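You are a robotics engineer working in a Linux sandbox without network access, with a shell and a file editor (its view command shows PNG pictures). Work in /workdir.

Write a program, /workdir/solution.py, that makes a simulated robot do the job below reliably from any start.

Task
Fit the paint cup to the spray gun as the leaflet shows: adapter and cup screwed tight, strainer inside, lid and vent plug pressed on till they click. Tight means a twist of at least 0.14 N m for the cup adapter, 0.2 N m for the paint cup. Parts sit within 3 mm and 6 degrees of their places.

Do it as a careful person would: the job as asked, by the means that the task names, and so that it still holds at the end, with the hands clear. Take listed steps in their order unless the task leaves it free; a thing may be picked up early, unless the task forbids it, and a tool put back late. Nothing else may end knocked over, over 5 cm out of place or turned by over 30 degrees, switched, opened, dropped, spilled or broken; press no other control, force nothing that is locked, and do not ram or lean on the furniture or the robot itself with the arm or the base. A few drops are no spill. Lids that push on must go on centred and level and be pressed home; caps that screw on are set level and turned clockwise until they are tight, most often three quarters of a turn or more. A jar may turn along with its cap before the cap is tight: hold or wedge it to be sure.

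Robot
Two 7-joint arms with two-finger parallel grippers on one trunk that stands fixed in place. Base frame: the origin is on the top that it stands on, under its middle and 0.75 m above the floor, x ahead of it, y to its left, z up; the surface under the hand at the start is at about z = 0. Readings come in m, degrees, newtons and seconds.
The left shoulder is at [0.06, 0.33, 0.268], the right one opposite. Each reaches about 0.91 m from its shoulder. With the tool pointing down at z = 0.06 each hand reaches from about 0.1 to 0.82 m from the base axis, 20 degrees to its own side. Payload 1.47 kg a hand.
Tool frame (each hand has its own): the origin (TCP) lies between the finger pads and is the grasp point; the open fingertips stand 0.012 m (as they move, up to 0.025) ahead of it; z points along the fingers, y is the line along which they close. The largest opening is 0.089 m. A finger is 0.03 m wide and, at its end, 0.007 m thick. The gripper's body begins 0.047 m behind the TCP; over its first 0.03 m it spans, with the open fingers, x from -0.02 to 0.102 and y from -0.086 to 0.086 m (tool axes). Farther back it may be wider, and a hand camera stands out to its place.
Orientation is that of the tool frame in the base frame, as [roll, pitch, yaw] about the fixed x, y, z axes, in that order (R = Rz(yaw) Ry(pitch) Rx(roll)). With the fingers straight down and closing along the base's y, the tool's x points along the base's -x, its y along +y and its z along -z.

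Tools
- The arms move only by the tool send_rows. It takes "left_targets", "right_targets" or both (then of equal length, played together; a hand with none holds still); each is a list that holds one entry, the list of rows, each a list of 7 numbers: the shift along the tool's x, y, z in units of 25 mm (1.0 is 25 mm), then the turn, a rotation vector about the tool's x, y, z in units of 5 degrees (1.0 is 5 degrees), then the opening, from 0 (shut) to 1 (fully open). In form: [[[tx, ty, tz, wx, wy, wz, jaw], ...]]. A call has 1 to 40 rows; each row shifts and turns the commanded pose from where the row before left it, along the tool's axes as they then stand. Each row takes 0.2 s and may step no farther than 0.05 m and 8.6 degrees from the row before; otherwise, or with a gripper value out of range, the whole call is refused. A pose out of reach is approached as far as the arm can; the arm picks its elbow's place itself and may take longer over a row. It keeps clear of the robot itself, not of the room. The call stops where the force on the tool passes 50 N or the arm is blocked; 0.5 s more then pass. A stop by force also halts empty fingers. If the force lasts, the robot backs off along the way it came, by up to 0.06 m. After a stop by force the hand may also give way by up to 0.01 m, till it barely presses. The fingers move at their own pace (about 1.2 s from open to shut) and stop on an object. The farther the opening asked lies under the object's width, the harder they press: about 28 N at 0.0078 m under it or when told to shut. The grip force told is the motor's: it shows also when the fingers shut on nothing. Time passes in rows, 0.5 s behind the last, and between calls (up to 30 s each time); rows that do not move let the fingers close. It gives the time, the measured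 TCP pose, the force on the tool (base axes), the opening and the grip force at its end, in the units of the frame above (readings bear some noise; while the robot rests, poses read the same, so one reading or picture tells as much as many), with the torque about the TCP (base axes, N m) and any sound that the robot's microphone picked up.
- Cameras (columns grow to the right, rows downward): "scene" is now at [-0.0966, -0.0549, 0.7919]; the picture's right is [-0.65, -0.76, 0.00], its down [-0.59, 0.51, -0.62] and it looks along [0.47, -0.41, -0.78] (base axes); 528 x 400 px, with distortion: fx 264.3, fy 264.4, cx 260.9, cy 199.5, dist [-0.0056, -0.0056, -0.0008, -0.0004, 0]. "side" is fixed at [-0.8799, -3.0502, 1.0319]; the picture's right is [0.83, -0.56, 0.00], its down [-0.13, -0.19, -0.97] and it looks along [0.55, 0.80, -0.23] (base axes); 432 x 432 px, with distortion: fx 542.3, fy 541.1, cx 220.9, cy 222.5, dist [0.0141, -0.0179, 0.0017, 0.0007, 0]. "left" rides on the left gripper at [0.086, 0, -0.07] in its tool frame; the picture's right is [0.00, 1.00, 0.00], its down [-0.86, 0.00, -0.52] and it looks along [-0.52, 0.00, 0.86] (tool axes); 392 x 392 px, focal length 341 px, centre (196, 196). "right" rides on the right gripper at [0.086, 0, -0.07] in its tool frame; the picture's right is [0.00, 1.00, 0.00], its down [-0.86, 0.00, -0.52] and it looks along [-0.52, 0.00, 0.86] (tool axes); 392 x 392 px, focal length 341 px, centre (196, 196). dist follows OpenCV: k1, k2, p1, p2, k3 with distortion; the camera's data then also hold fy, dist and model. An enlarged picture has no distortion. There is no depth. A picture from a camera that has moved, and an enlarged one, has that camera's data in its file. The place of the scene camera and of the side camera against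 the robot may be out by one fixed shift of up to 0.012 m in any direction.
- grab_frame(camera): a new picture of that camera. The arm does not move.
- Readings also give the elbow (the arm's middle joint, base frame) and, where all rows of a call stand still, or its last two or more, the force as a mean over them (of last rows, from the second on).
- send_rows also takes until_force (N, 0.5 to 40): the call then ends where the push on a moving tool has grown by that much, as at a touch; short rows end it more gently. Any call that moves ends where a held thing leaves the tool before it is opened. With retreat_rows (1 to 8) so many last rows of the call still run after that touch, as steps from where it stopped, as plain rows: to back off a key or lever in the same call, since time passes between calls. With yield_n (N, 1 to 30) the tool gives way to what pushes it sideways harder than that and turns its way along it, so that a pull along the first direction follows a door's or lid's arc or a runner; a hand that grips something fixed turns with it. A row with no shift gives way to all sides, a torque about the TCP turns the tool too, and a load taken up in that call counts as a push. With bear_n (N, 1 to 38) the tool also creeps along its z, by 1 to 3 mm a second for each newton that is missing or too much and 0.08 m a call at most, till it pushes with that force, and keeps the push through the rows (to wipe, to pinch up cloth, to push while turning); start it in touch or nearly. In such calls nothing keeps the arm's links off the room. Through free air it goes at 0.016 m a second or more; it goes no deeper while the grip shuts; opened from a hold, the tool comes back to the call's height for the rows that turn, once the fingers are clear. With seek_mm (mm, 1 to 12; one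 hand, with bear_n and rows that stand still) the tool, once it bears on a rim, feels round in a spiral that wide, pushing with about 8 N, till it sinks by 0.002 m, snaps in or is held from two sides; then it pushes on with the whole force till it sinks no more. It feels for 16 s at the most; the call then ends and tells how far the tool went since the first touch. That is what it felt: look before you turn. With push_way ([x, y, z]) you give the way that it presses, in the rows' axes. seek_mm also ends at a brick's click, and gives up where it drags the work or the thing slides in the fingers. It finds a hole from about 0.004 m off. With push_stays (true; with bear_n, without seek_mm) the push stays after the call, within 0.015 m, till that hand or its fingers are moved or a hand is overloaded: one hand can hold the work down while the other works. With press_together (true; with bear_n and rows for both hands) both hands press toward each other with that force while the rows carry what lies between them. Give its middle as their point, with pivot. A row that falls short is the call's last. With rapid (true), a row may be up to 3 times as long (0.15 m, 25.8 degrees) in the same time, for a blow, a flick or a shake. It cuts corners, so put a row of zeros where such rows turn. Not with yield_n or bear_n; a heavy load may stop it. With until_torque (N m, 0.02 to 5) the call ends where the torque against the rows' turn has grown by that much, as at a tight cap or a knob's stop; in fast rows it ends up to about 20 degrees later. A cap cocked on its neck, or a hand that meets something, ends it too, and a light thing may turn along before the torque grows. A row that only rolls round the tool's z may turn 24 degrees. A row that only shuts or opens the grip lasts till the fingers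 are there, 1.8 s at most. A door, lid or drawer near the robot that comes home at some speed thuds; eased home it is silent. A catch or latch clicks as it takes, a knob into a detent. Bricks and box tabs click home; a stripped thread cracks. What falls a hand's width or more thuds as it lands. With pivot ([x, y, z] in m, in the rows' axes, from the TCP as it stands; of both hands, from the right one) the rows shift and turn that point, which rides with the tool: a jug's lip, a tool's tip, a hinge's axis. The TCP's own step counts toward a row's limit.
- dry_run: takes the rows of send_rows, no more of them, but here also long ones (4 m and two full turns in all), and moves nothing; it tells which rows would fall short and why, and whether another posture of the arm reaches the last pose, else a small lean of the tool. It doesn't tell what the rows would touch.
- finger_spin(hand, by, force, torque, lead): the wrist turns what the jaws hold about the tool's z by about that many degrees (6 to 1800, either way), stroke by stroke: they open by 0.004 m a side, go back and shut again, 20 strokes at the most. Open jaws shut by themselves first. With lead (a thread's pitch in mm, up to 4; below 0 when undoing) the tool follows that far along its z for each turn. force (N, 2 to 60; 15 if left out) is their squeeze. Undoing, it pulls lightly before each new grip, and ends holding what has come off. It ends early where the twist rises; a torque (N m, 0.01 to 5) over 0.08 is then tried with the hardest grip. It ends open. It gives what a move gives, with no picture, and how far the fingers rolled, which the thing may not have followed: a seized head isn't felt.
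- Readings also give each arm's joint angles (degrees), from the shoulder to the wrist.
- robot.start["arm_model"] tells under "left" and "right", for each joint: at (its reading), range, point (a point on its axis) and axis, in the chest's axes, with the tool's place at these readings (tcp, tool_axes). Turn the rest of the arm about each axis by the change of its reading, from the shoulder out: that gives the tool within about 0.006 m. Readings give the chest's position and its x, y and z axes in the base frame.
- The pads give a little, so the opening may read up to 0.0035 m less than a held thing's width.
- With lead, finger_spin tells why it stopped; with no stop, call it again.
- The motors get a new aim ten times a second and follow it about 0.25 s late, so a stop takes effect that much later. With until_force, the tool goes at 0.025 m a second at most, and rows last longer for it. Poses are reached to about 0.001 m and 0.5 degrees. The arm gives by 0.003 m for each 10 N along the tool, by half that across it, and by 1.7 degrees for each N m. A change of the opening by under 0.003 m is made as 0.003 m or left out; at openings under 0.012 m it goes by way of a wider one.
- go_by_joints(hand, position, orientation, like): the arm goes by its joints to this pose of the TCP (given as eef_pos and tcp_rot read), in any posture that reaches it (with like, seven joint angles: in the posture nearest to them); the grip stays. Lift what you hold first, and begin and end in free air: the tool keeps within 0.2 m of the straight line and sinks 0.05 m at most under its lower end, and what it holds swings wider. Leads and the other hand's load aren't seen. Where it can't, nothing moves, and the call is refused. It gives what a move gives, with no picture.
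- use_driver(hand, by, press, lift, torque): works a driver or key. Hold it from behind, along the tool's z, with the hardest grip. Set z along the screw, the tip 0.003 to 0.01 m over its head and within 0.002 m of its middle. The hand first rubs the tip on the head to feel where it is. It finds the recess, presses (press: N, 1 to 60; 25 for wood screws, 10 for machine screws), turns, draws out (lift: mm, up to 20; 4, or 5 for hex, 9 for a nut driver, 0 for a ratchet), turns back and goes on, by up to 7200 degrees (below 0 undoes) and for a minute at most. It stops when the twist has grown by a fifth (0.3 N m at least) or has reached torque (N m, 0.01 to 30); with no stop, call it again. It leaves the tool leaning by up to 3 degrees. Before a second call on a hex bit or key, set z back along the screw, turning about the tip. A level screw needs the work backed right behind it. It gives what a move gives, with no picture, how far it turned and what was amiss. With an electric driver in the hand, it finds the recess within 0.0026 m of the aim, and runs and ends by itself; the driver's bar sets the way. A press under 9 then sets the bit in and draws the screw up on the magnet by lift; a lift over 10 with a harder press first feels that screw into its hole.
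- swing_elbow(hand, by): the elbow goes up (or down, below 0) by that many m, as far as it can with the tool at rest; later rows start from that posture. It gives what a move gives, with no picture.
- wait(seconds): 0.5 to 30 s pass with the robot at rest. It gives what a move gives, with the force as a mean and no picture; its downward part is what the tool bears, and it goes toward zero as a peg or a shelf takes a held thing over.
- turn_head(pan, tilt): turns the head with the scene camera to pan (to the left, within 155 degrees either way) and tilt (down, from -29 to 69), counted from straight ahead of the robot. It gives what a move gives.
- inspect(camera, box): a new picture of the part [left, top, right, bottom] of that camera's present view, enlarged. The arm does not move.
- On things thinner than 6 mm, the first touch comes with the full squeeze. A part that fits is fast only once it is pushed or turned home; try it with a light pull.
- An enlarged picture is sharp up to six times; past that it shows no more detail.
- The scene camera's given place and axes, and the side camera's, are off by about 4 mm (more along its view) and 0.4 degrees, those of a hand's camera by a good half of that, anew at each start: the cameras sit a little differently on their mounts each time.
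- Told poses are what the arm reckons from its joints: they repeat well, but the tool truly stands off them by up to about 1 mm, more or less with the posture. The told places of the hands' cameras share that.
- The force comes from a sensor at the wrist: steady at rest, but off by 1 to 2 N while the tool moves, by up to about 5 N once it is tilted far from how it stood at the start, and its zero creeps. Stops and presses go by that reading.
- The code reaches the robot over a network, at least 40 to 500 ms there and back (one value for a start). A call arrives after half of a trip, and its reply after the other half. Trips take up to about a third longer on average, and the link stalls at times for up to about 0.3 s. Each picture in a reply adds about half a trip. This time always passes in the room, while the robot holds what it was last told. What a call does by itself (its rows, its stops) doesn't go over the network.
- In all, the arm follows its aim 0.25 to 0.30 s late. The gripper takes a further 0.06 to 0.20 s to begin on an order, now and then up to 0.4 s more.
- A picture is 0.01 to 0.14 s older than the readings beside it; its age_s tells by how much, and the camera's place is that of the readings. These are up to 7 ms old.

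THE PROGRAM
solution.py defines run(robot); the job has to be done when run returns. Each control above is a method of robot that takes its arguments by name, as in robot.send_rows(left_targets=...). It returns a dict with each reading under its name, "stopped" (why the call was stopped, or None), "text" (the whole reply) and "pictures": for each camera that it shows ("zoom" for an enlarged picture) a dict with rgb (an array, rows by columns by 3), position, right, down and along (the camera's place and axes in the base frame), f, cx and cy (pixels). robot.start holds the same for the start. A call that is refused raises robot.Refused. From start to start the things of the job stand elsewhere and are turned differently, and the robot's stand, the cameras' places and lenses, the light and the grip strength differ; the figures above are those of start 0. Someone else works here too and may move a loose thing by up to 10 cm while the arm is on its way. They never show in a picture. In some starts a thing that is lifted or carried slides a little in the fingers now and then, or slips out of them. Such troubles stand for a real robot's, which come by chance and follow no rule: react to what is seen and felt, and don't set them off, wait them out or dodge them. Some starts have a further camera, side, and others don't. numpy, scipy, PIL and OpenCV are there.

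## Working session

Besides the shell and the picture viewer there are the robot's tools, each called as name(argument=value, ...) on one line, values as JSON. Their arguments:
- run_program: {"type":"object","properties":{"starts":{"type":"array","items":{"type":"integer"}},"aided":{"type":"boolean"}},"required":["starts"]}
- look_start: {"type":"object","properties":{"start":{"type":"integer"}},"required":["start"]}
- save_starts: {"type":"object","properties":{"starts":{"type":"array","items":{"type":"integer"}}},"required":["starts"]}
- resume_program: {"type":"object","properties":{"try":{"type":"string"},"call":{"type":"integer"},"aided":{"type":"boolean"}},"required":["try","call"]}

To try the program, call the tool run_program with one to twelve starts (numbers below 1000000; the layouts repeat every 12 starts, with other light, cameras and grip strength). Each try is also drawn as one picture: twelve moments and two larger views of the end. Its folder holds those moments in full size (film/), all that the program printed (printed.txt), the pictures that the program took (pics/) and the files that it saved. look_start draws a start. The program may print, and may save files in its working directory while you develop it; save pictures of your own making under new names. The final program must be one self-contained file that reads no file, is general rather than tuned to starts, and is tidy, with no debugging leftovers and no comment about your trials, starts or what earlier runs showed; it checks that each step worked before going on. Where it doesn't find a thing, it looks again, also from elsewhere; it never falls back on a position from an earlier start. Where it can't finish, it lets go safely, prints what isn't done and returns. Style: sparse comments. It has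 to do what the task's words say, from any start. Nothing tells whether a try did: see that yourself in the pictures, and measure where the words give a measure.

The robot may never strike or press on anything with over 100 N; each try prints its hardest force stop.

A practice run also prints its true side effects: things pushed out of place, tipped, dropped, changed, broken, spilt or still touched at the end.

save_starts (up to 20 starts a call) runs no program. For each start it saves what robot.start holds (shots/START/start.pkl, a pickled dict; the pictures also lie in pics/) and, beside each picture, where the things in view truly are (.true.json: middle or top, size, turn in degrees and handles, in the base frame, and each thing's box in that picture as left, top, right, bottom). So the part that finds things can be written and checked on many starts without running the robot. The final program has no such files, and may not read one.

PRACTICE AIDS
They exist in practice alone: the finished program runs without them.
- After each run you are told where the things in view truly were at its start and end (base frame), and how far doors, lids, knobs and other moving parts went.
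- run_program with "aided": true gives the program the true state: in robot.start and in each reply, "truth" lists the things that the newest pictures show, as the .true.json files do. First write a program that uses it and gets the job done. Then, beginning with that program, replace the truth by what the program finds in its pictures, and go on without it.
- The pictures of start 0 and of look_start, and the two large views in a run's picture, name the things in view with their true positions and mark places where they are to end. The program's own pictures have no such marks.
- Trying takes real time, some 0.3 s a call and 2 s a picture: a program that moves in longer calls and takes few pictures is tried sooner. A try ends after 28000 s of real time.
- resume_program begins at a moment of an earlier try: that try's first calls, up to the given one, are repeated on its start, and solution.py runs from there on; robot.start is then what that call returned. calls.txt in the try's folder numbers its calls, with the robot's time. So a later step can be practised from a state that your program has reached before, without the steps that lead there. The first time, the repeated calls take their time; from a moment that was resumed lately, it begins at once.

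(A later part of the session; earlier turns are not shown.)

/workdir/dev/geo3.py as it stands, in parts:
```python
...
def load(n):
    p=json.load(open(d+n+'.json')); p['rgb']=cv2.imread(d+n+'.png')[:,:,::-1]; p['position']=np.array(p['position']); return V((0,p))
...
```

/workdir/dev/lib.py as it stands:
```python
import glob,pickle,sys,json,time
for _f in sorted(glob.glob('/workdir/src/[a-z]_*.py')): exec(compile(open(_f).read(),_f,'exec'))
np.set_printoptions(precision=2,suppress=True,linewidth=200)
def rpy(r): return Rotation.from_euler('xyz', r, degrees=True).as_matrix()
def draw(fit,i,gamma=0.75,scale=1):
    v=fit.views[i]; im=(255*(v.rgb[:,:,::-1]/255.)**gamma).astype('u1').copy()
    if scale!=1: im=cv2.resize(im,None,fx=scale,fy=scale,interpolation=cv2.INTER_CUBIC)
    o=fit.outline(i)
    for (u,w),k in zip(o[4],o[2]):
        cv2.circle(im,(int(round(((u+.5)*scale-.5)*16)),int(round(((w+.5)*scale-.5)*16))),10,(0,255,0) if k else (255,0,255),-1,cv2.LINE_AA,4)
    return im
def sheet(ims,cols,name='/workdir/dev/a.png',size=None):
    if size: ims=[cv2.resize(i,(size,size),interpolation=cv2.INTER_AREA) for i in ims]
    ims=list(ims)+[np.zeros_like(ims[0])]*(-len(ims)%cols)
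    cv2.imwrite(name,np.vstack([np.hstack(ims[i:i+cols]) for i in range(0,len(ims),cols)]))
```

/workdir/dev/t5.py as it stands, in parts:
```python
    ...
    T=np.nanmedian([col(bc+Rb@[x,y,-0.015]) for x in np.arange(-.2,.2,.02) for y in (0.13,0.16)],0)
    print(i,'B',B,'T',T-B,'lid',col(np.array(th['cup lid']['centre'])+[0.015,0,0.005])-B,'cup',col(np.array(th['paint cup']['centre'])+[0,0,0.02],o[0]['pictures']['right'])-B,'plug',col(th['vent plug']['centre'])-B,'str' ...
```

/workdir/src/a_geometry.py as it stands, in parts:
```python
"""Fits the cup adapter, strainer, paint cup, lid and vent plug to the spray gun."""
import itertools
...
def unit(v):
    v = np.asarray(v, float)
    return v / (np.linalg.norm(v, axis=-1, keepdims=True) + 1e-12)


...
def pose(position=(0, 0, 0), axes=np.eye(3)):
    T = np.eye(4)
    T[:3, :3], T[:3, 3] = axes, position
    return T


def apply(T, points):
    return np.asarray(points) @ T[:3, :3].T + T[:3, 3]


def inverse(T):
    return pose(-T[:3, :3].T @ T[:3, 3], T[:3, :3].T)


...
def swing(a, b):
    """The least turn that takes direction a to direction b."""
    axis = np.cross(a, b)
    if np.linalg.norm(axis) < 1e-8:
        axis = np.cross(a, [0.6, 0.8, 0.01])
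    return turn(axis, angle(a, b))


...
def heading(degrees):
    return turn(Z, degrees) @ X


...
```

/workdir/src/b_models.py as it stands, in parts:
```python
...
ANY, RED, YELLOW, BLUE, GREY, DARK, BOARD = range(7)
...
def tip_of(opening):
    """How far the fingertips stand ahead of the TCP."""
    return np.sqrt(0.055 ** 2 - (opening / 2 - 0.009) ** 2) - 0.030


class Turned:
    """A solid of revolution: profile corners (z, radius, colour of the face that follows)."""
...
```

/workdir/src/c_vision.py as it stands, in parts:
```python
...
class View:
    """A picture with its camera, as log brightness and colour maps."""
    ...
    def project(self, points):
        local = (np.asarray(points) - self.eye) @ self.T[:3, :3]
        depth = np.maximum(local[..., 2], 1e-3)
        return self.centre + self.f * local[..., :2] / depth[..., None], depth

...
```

View /workdir/dev/a.png

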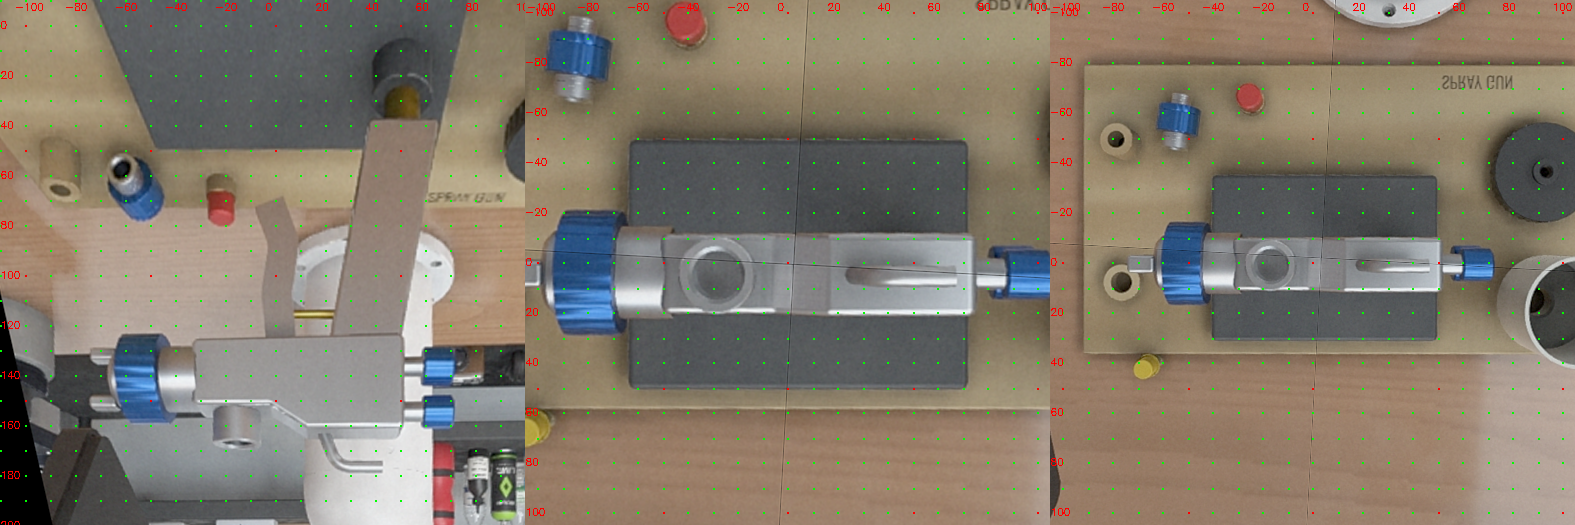

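```bash
cd /workdir
cat > dev/t8.py <<'E'
exec(open('/workdir/dev/lib.py').read())
o=pickle.load(open('runs/004_start8/out.pkl','rb'))
ims=[cv2.resize(r['pictures']['right']['rgb'][:200,:,::-1],None,fx=1.3,fy=1.3) for r in o[:3]]
for r in o[:3]: print(r['pictures']['right']['position'])
s=pickle.load(open('shots/0/start.pkl','rb'))['pictures']['side']['rgb'][110:300,0:150,::-1]
s2=pickle.load(open('shots/8/start.pkl','rb'))['pictures']['side']['rgb'][:,:,::-1]
a=np.hstack(ims); b=np.zeros((380,a.shape[1],3),'u1'); b[:,:300]=cv2.resize(s,None,fx=2,fy=2,interpolation=cv2.INTER_CUBIC); b[:,300:732]=s2[:380]
b[:,740:740+528]=o[3]['pictures']['scene']['rgb'][20:,:,::-1]
cv2.imwrite('dev/a.png',np.vstack([a,b]))
for i in range(12): print(pickle.load(open(f'shots/{i}/start.pkl','rb'))['pictures']['scene']['position'],end=' ')
E
python3 dev/t8.py
```

```text
[ 0.18 -0.18  0.52]
[ 0.18 -0.01  0.52]
[0.18 0.11 0.52]
[-0.1  -0.05  0.79] [-0.11 -0.05  0.78] [-0.1  -0.05  0.78] [-0.09 -0.04  0.79] [-0.1  -0.05  0.79] [-0.1  -0.06  0.79] [-0.08 -0.03  0.8 ] [-0.11 -0.05  0.78] [-0.1  -0.    0.77] [-0.1  -0.05  0.79] [-0.1  -0.03  0.77] [-0.11 -0.05  0.77] 
```

View /workdir/dev/a.png

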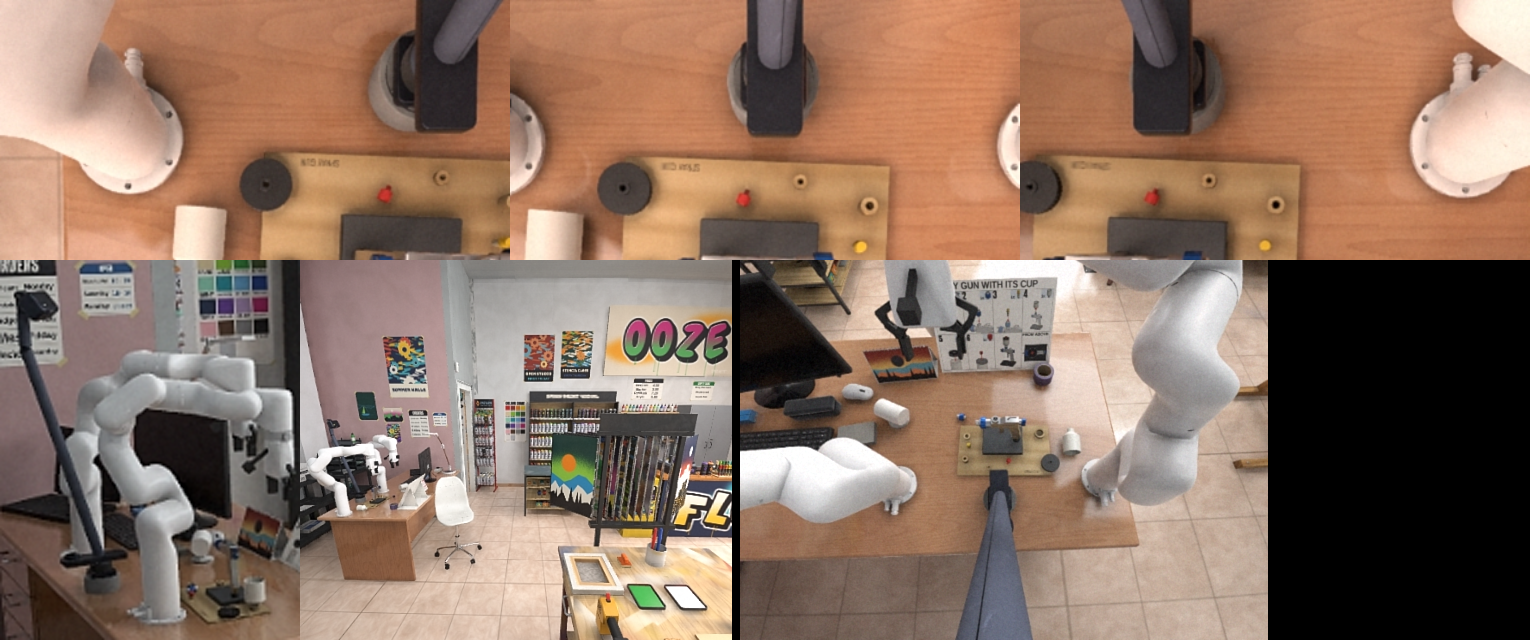

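```bash
cd /workdir
cat >> src/b_models.py <<'E'
class Block:
    """A box, or with is_round a cylinder about z, grown by pad."""

    def __init__(self, T, half, is_round=False, pad=0.0):
        self.T, self.half, self.is_round, self.pad = T, np.array(half, float), is_round, pad
        self.inverse = inverse(T)

    def moved(self, T):
        return Block(T @ self.T, self.half, self.is_round, self.pad)

    def distance(self, points):
        local = np.abs(apply(self.inverse, points))
        if self.is_round:
            local[..., 0], local[..., 1] = np.hypot(local[..., 0], local[..., 1]), 0
        x, y, z = (local[..., k] - self.half[k] for k in range(3))
        outside = np.sqrt(np.maximum(x, 0) ** 2 + np.maximum(y, 0) ** 2 + np.maximum(z, 0) ** 2)
        return outside + np.minimum(np.maximum(np.maximum(x, y), z), 0) - self.pad


def box(x, y, z):
    spans = np.array([x, y, z]) * MM
    return Block(pose(spans.mean(1)), np.ptp(spans, axis=1) / 2)


def post(radius, z, x=0.0, y=0.0):
    return Block(pose(np.array([x, y, np.mean(z)]) * MM), np.array([radius, radius, np.ptp(z) / 2]) * MM, True)


def rod(start, end, radius):
    start, end = np.array(start), np.array(end)
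    return Block(pose((start + end) / 2, swing(Z, end - start)), Z * np.linalg.norm(end - start) / 2, pad=radius)


def placed(blocks, T):
    return [block.moved(T) for block in blocks]


def room(blocks, points, radii=0.0):
    """The least gap between the blocks and each set of balls, (..., n, 3) with radii (n); at most 5 cm."""
    least = np.full(points.shape[:-1], 0.05) + radii
    flat = points.reshape(-1, 3)
    if len(flat):
        low, high = flat.min(0), flat.max(0)
        middle, extent = (low + high) / 2, np.linalg.norm(high - low) / 2 + np.max(radii) + 0.05
        for block in blocks:
            if block.distance(middle) < extent:
                least = np.minimum(least, block.distance(points))
    return (least - radii).min(-1)


class Part:
    """A part, with z up as mounted from its lowest point. Its seat is that point's height over the inlet."""

    def __init__(self, name, colour, profile, bulk, grip, seat, entry, twist=0.0, click=False):
        self.name, self.colour, self.twist, self.click = name, colour, twist, click
        self.shape = Turned(profile, 0.8 if max(r for _, r, _ in profile) < 20 else 1.6)
        self.blocks = [post(r, (z0, z1)) for z0, z1, r in bulk]
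        self.grip, self.width = np.array(grip[:2]) * MM, 2 * grip[2] * MM
        self.seat, self.entry = seat * MM, entry * MM
        around = np.array([heading(a) for a in range(0, 360, 20)])
        self.skin = np.vstack([(around * r + Z * z) * MM for z0, z1, r in bulk
                               for z in np.linspace(z0, z1, 2 + int((z1 - z0) / 15))])


ADAPTER = Part("cup adapter", BLUE,
               [(0, 0, GREY), (0, 5.7, GREY), (7.7, 5.7, BLUE), (7.7, 12.15, BLUE), (23.5, 12.15, BLUE),
                (23.5, 8.1, GREY), (32.6, 8.1, GREY), (32.6, 5.95, GREY), (31.6, 5, GREY), (23.5, 5, BLUE),
                (23.5, 0, BLUE)],
               bulk=[(0, 8, 5.7), (8, 24, 12.4), (24, 33, 8.1)], grip=(8, 24, 12.4), seat=-8, entry=8, twist=0.14)
STRAINER = Part("paint strainer", YELLOW,
                [(1, 0, GREY), (1, 4.45, GREY), (19.1, 4.45, YELLOW), (19.1, 6.75, YELLOW), (20.4, 6.75, YELLOW),
                 (20.4, 5.45, YELLOW), (32.5, 5.45, YELLOW), (32.5, 0, YELLOW)],
                bulk=[(0, 19, 4.5), (19, 20.5, 6.8), (20.5, 33, 5.5)], grip=(21, 33, 5.5), seat=6, entry=19)
CUP = Part("paint cup", GREY,
           [(0, 0, GREY), (0, 11, GREY), (12, 11, GREY), (27.8, 28.1, GREY), (83.9, 28.1, GREY), (83.9, 26, GREY),
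            (28, 26, GREY), (14, 8, GREY), (14, 0, GREY)],
           bulk=[(0, 14, 12), (14, 21, 20), (21, 84, 28)], grip=(30, 84, 28), seat=16, entry=23, twist=0.2)
LID = Part("cup lid", DARK,
           [(0, 0, DARK), (0, 30.1, DARK), (11.4, 30.1, DARK), (11.4, 7.55, DARK), (15, 7.55, DARK), (15, 4.3, DARK),
            (13.9, 3.2, DARK), (9, 3.2, DARK), (9, 0, DARK)],
           bulk=[(0, 11.5, 30.3), (11.5, 15, 7.6)], grip=(0, 11.5, 30.3), seat=92, entry=8, click=True)
PLUG = Part("vent plug", RED,
            [(0, 0, RED), (0, 3, RED), (7.2, 3, RED), (7.2, 7.37, RED), (17.7, 7.37, RED), (19, 6.3, RED),
             (19, 0, RED)],
            bulk=[(0, 7, 3), (7, 19, 7.5)], grip=(7, 19, 7.5), seat=100, entry=7, click=True)
PARTS = [ADAPTER, STRAINER, CUP, LID, PLUG]

# The gun's frame has its origin in the inlet's mouth and the nozzle towards -x.
INLET_HEIGHT = 168 * MM
INLET = Turned([(-12.5, 9.5, GREY), (0, 9.5, GREY), (0, 7.15, GREY), (-1, 6.15, GREY), (-12.8, 6.15, GREY),
                (-12.8, 0, GREY)], 0.6)
GUN_BLOCKS = [box((-48, 88), (-50, 50), (-168, -156)), box((38, 81), (-12, 12), (-156, -40)),
              box((8, 40), (-6, 6), (-99, -40)), box((-29, 67), (-12.5, 12.5), (-41, -13)),
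              box((20, 88), (-12, 12), (-41, -3)), box((31, 60), (-3, 3), (-3, 12)), post(9.5, (-13, 0)),
              box((-48, -28), (-17, 17), (-44, -10)), box((-58, -48), (-5, 5), (-40, -14))]

BOARD_TOP = 8 * MM
HOLDERS = [(-128.5, 45.8, 11, 6, 10), (-128.4, -39.1, 9.5, 4.7, 21), (-50.5, -65.1, 8.3, 3.3, 9),
           (123.2, 56.8, 16.5, 11.5, 10)]
BOARD_BLOCKS = [box((-155, 155), (-90, 90), (-30, 0))] + [post(r, (-1, h), x, y) for x, y, r, _, h in HOLDERS]

TABLE = box((-3000, 3000), (-3000, 3000), (-500, 0))
MAST = [post(54, (0, 55)), post(40, (50, 90)), box((-110, 73), (-27, 27), (83, 108)),
        rod([-0.01, 0, 0.11], [-0.15, 0, 0.72], 0.022), box((-190, -60), (-90, 90), (700, 830))]


def hand_blocks(opening):
    """The hand in tool axes: the fingers, and what lies behind them."""
    half, tip = opening / 2 / MM, tip_of(opening) / MM
    knuckle = 54 + 34 * (opening / 0.089) ** 0.8
    fingers = []
    for side in (-1, 1):
        fingers += [box((-16, 16), (side * half, side * (half + 7)), (tip - 39, tip)),
                    box((-9, 9), (side * (half + 7), side * (half + 13.5)), (tip - 39, tip - 8)),
                    box((-15, 15), (side * (half + 1), side * (half + 17)), (-50, tip - 38))]
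    return fingers, [box((-9, 9), (-knuckle, knuckle), (-85, tip - 54)),
                     box((-28, 28), (-53, 53), (-95, -47)), box((-37, 37), (-52, 52), (-160, -95)),
                     box((-59, -30), (-19, 19), (-121, -79)), box((30, 80), (-6, 6), (-127, -85)),
                     box((72, 113), (-17, 17), (-100, -64))]


def surface(blocks, spacing):
    """Points all over the faces of boxes."""
    points = []
    for block in blocks:
        grid = np.array(list(itertools.product(*(np.linspace(-h, h, 2 + int(2 * h / spacing)) for h in block.half))))
        points.append(apply(block.T, grid[(np.abs(grid) > block.half - 1e-9).any(1)]))
    return np.vstack(points)


def hand_balls(opening, fine):
    """The hand as points in tool axes, with the gap that each should keep."""
    fingers, body = hand_blocks(opening)
    fingers, body = surface(fingers, 0.0055 if fine else 0.022), surface(body, 0.017 if fine else 0.04)
    gaps = (0.7 * MM, 4 * MM) if fine else (6 * MM, 11 * MM)
    return np.vstack([fingers, body]), np.repeat(gaps, [len(fingers), len(body)])


E
cat > src/d_arm.py <<'E'
# ---------------------------------------------------------------- arm kinematics

class Chain:
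    """An arm's joints and links, for many postures (radians) at once."""

    RADII = np.array([52, 52, 52, 50, 50, 50, 50, 50, 48, 46, 46, 44, 44, 44, 44]) * MM

    def __init__(self, start, side):
        model = start["arm_model"][side]
        chest = pose(start["chest position"], np.array(start["chest axes"]).T)
        self.rest, self.limits = np.radians(model["at"]), np.radians(model["range"])
        self.points = apply(chest, model["point"])
        self.axes = unit(np.array(model["axis"]) @ chest[:3, :3].T)
        self.tool = chest @ pose(model["tcp"], Rotation.from_matrix(np.array(model["tool_axes"]).T).as_matrix())
        self.cross = np.array([np.cross(np.eye(3), axis) for axis in self.axes])
        self.shoulder = self.points[0]
        foot = self.shoulder * [1, 1, 0]
        self.stand = [rod(foot, foot + 0.2 * Z, 0.047), post(65, (0, 14), *foot[:2] / MM),
                      rod(foot + 0.02 * Z, foot + [-0.09, 0, 0.02], 0.025)]

    def forward(self, q):
        """Tool poses, and the joints' points and axes."""
        q = np.atleast_2d(q) - self.rest
        R, t = np.tile(np.eye(3), (len(q), 1, 1)), np.zeros((len(q), 3))
        points, axes = [], []
        for i, K in enumerate(self.cross):
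            points.append(R @ self.points[i] + t)
            axes.append(R @ self.axes[i])
            R = R @ (np.eye(3) + np.sin(q[:, i, None, None]) * K + (1 - np.cos(q[:, i, None, None])) * (K @ K))
            t = points[-1] - R @ self.points[i]
        T = np.tile(np.eye(4), (len(q), 1, 1))
        T[:, :3, :3], T[:, :3, 3] = R, t
        return T @ self.tool, np.stack(points, 1), np.stack(axes, 1)

    def solve(self, q, goal, rounds):
        """The postures nearest to q that reach goal, and which of them do."""
        q = np.atleast_2d(q).copy()
        for _ in range(rounds):
            T, points, axes = self.forward(q)
            spin = Rotation.from_matrix(goal[..., :3, :3] @ T[:, :3, :3].transpose(0, 2, 1)).as_rotvec()
            miss = np.hstack([goal[..., :3, 3] - T[:, :3, 3], 0.25 * spin])
            J = np.concatenate([np.cross(axes, T[:, None, :3, 3] - points), 0.25 * axes], 2)
            step = (J @ np.linalg.solve(J.transpose(0, 2, 1) @ J + 2e-4 * np.eye(6), miss[..., None]))[..., 0]
            step *= np.minimum(1, 0.5 / (np.abs(step).max(1, keepdims=True) + 1e-9))
            q = np.clip(q + step, self.limits[:, 0] + 0.07, self.limits[:, 1] - 0.07)
        return q, np.linalg.norm(miss, axis=1) < MM

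    def links(self, q):
        """Tool poses, and ball centres from the shoulder (0-1) by the elbow (5-6) to the wrist (11-14)."""
        T, P, A = self.forward(q)
        fore = A[:, 4] * np.sign(((P[:, 4] - P[:, 3]) * A[:, 4]).sum(1, keepdims=True))
        balls = [P[:, 1] + k * A[:, 1] for k in (-0.04, 0.04)]
        balls += [P[:, 1] + k * (P[:, 2] - P[:, 1]) for k in (0.28, 0.55, 0.82)]
        balls += [P[:, 3] + k * A[:, 3] for k in (-0.04, 0.04)]
        balls += [P[:, 4] - k * fore for k in (0.28, 0.21, 0.14, 0.07)]
        balls += [P[:, 5] + k * A[:, 5] for k in (-0.035, 0.035)]
        balls += [T[:, :3, 3] - k * T[:, :3, 2] for k in (0.24, 0.18)]
        return T, np.stack(balls, 1)


E
cat > dev/t9.py <<'E'
exec(open('/workdir/dev/lib.py').read())
ims=[]
for i in (0,3,4,6,8,11):
    d=pickle.load(open(f'shots/{i}/start.pkl','rb')); v=View(d['pictures']['scene']); im=v.rgb[:,:,::-1].copy()
    for s in ('left','right'):
        c=Chain(d,s); T,B=c.links(np.radians(d[s+'_joint angles'])); uv,z=v.project(B[0])
        for p,zz,r in zip(uv,z,c.RADII): cv2.circle(im,tuple(int(a) for a in p),int(r*v.f/zz),(0,0,255),1)
        for p in v.project(apply(T[0],hand_balls(0.089,False)[0]))[0]: cv2.circle(im,tuple(int(a) for a in p),1,(0,255,0),-1)
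    for p in v.project(surface(MAST[2:3],0.02))[0]: cv2.circle(im,tuple(int(a) for a in p),1,(255,255,0),-1)
    ims.append(im)
sheet(ims,3); print(len(hand_balls(.03,True)[0]),len(hand_balls(.03,False)[0]))
E
python3 dev/t9.py
```

```text
1366 236
```

View /workdir/dev/a.png

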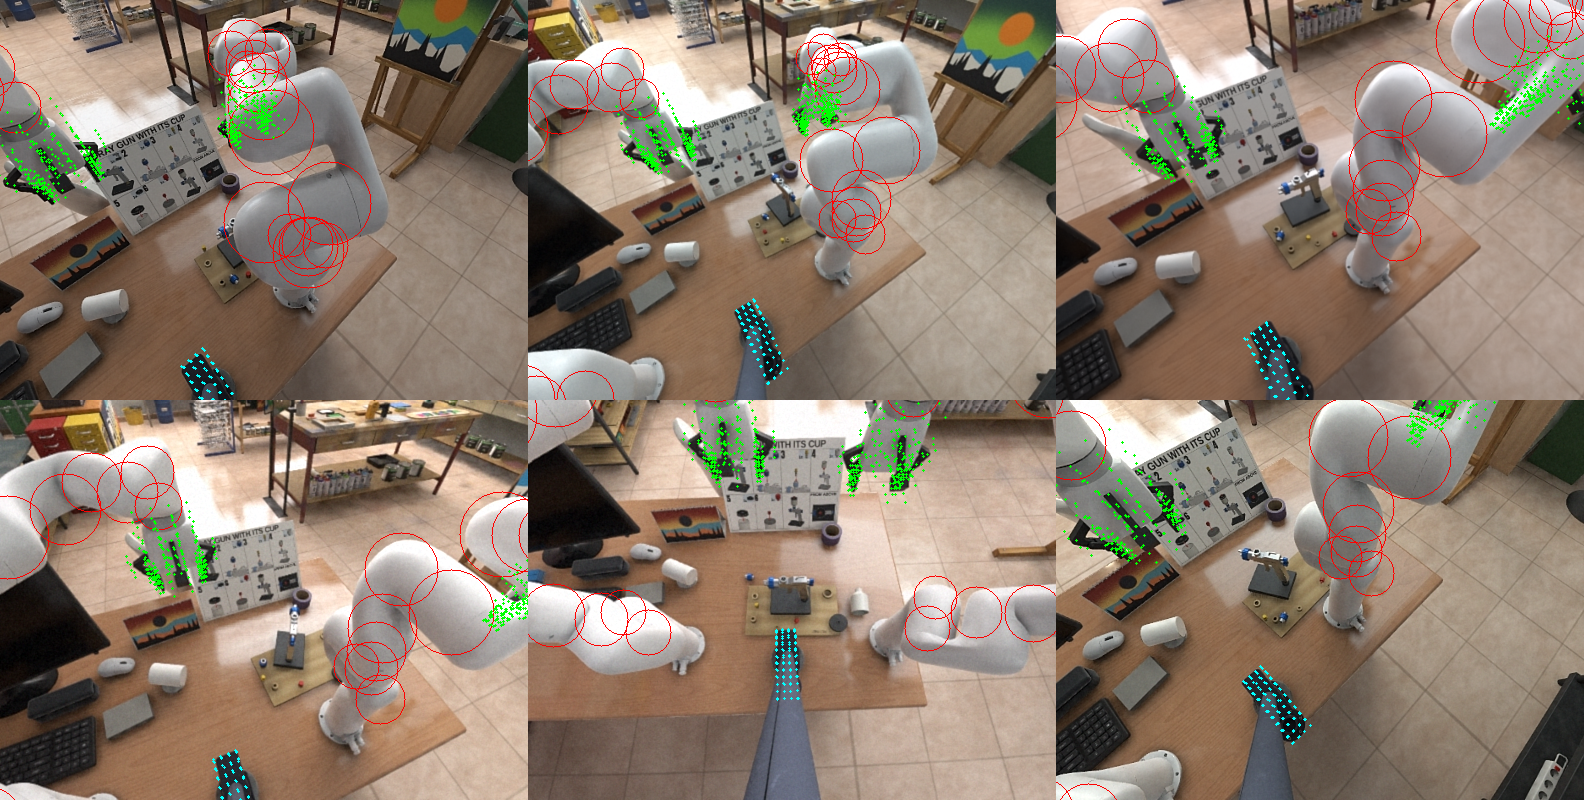

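```bash
cd /workdir; ls; ls src dev runs; wc -l src/* dev/*.py
```

```text
dev
pics
runs
shots
solution.py
src
start0
dev:
a.png
b.png
base.py
camoff.py
fing.py
geo.py
geo2.py
geo3.py
kin.py
lay.py
lib.py
m0.png
m1.png
t1.py
t2.py
t3.py
t4.py
t5.py
t6.py
t7.py
t8.py
t9.py

runs:
002_start0
003_start0
004_start0
004_start1
004_start10
004_start11
004_start2
004_start3
004_start4
004_start5
004_start6
004_start7
004_start8
004_start9
005_start0
006_start0
006_start17
006_start23
006_start4
006_start6
006_start9
007_start0

src:
a_geometry.py
b_models.py
c_vision.py
d_arm.py
   76 src/a_geometry.py
  232 src/b_models.py
  139 src/c_vision.py
   60 src/d_arm.py
   30 dev/base.py
   10 dev/camoff.py
   67 dev/fing.py
   50 dev/geo.py
   10 dev/geo2.py
   36 dev/geo3.py
   30 dev/kin.py
    9 dev/lay.py
   15 dev/lib.py
    8 dev/t1.py
   10 dev/t2.py
   19 dev/t3.py
    5 dev/t4.py
   19 dev/t5.py
    4 dev/t6.py
    4 dev/t7.py
   10 dev/t8.py
   11 dev/t9.py
  854 total
```

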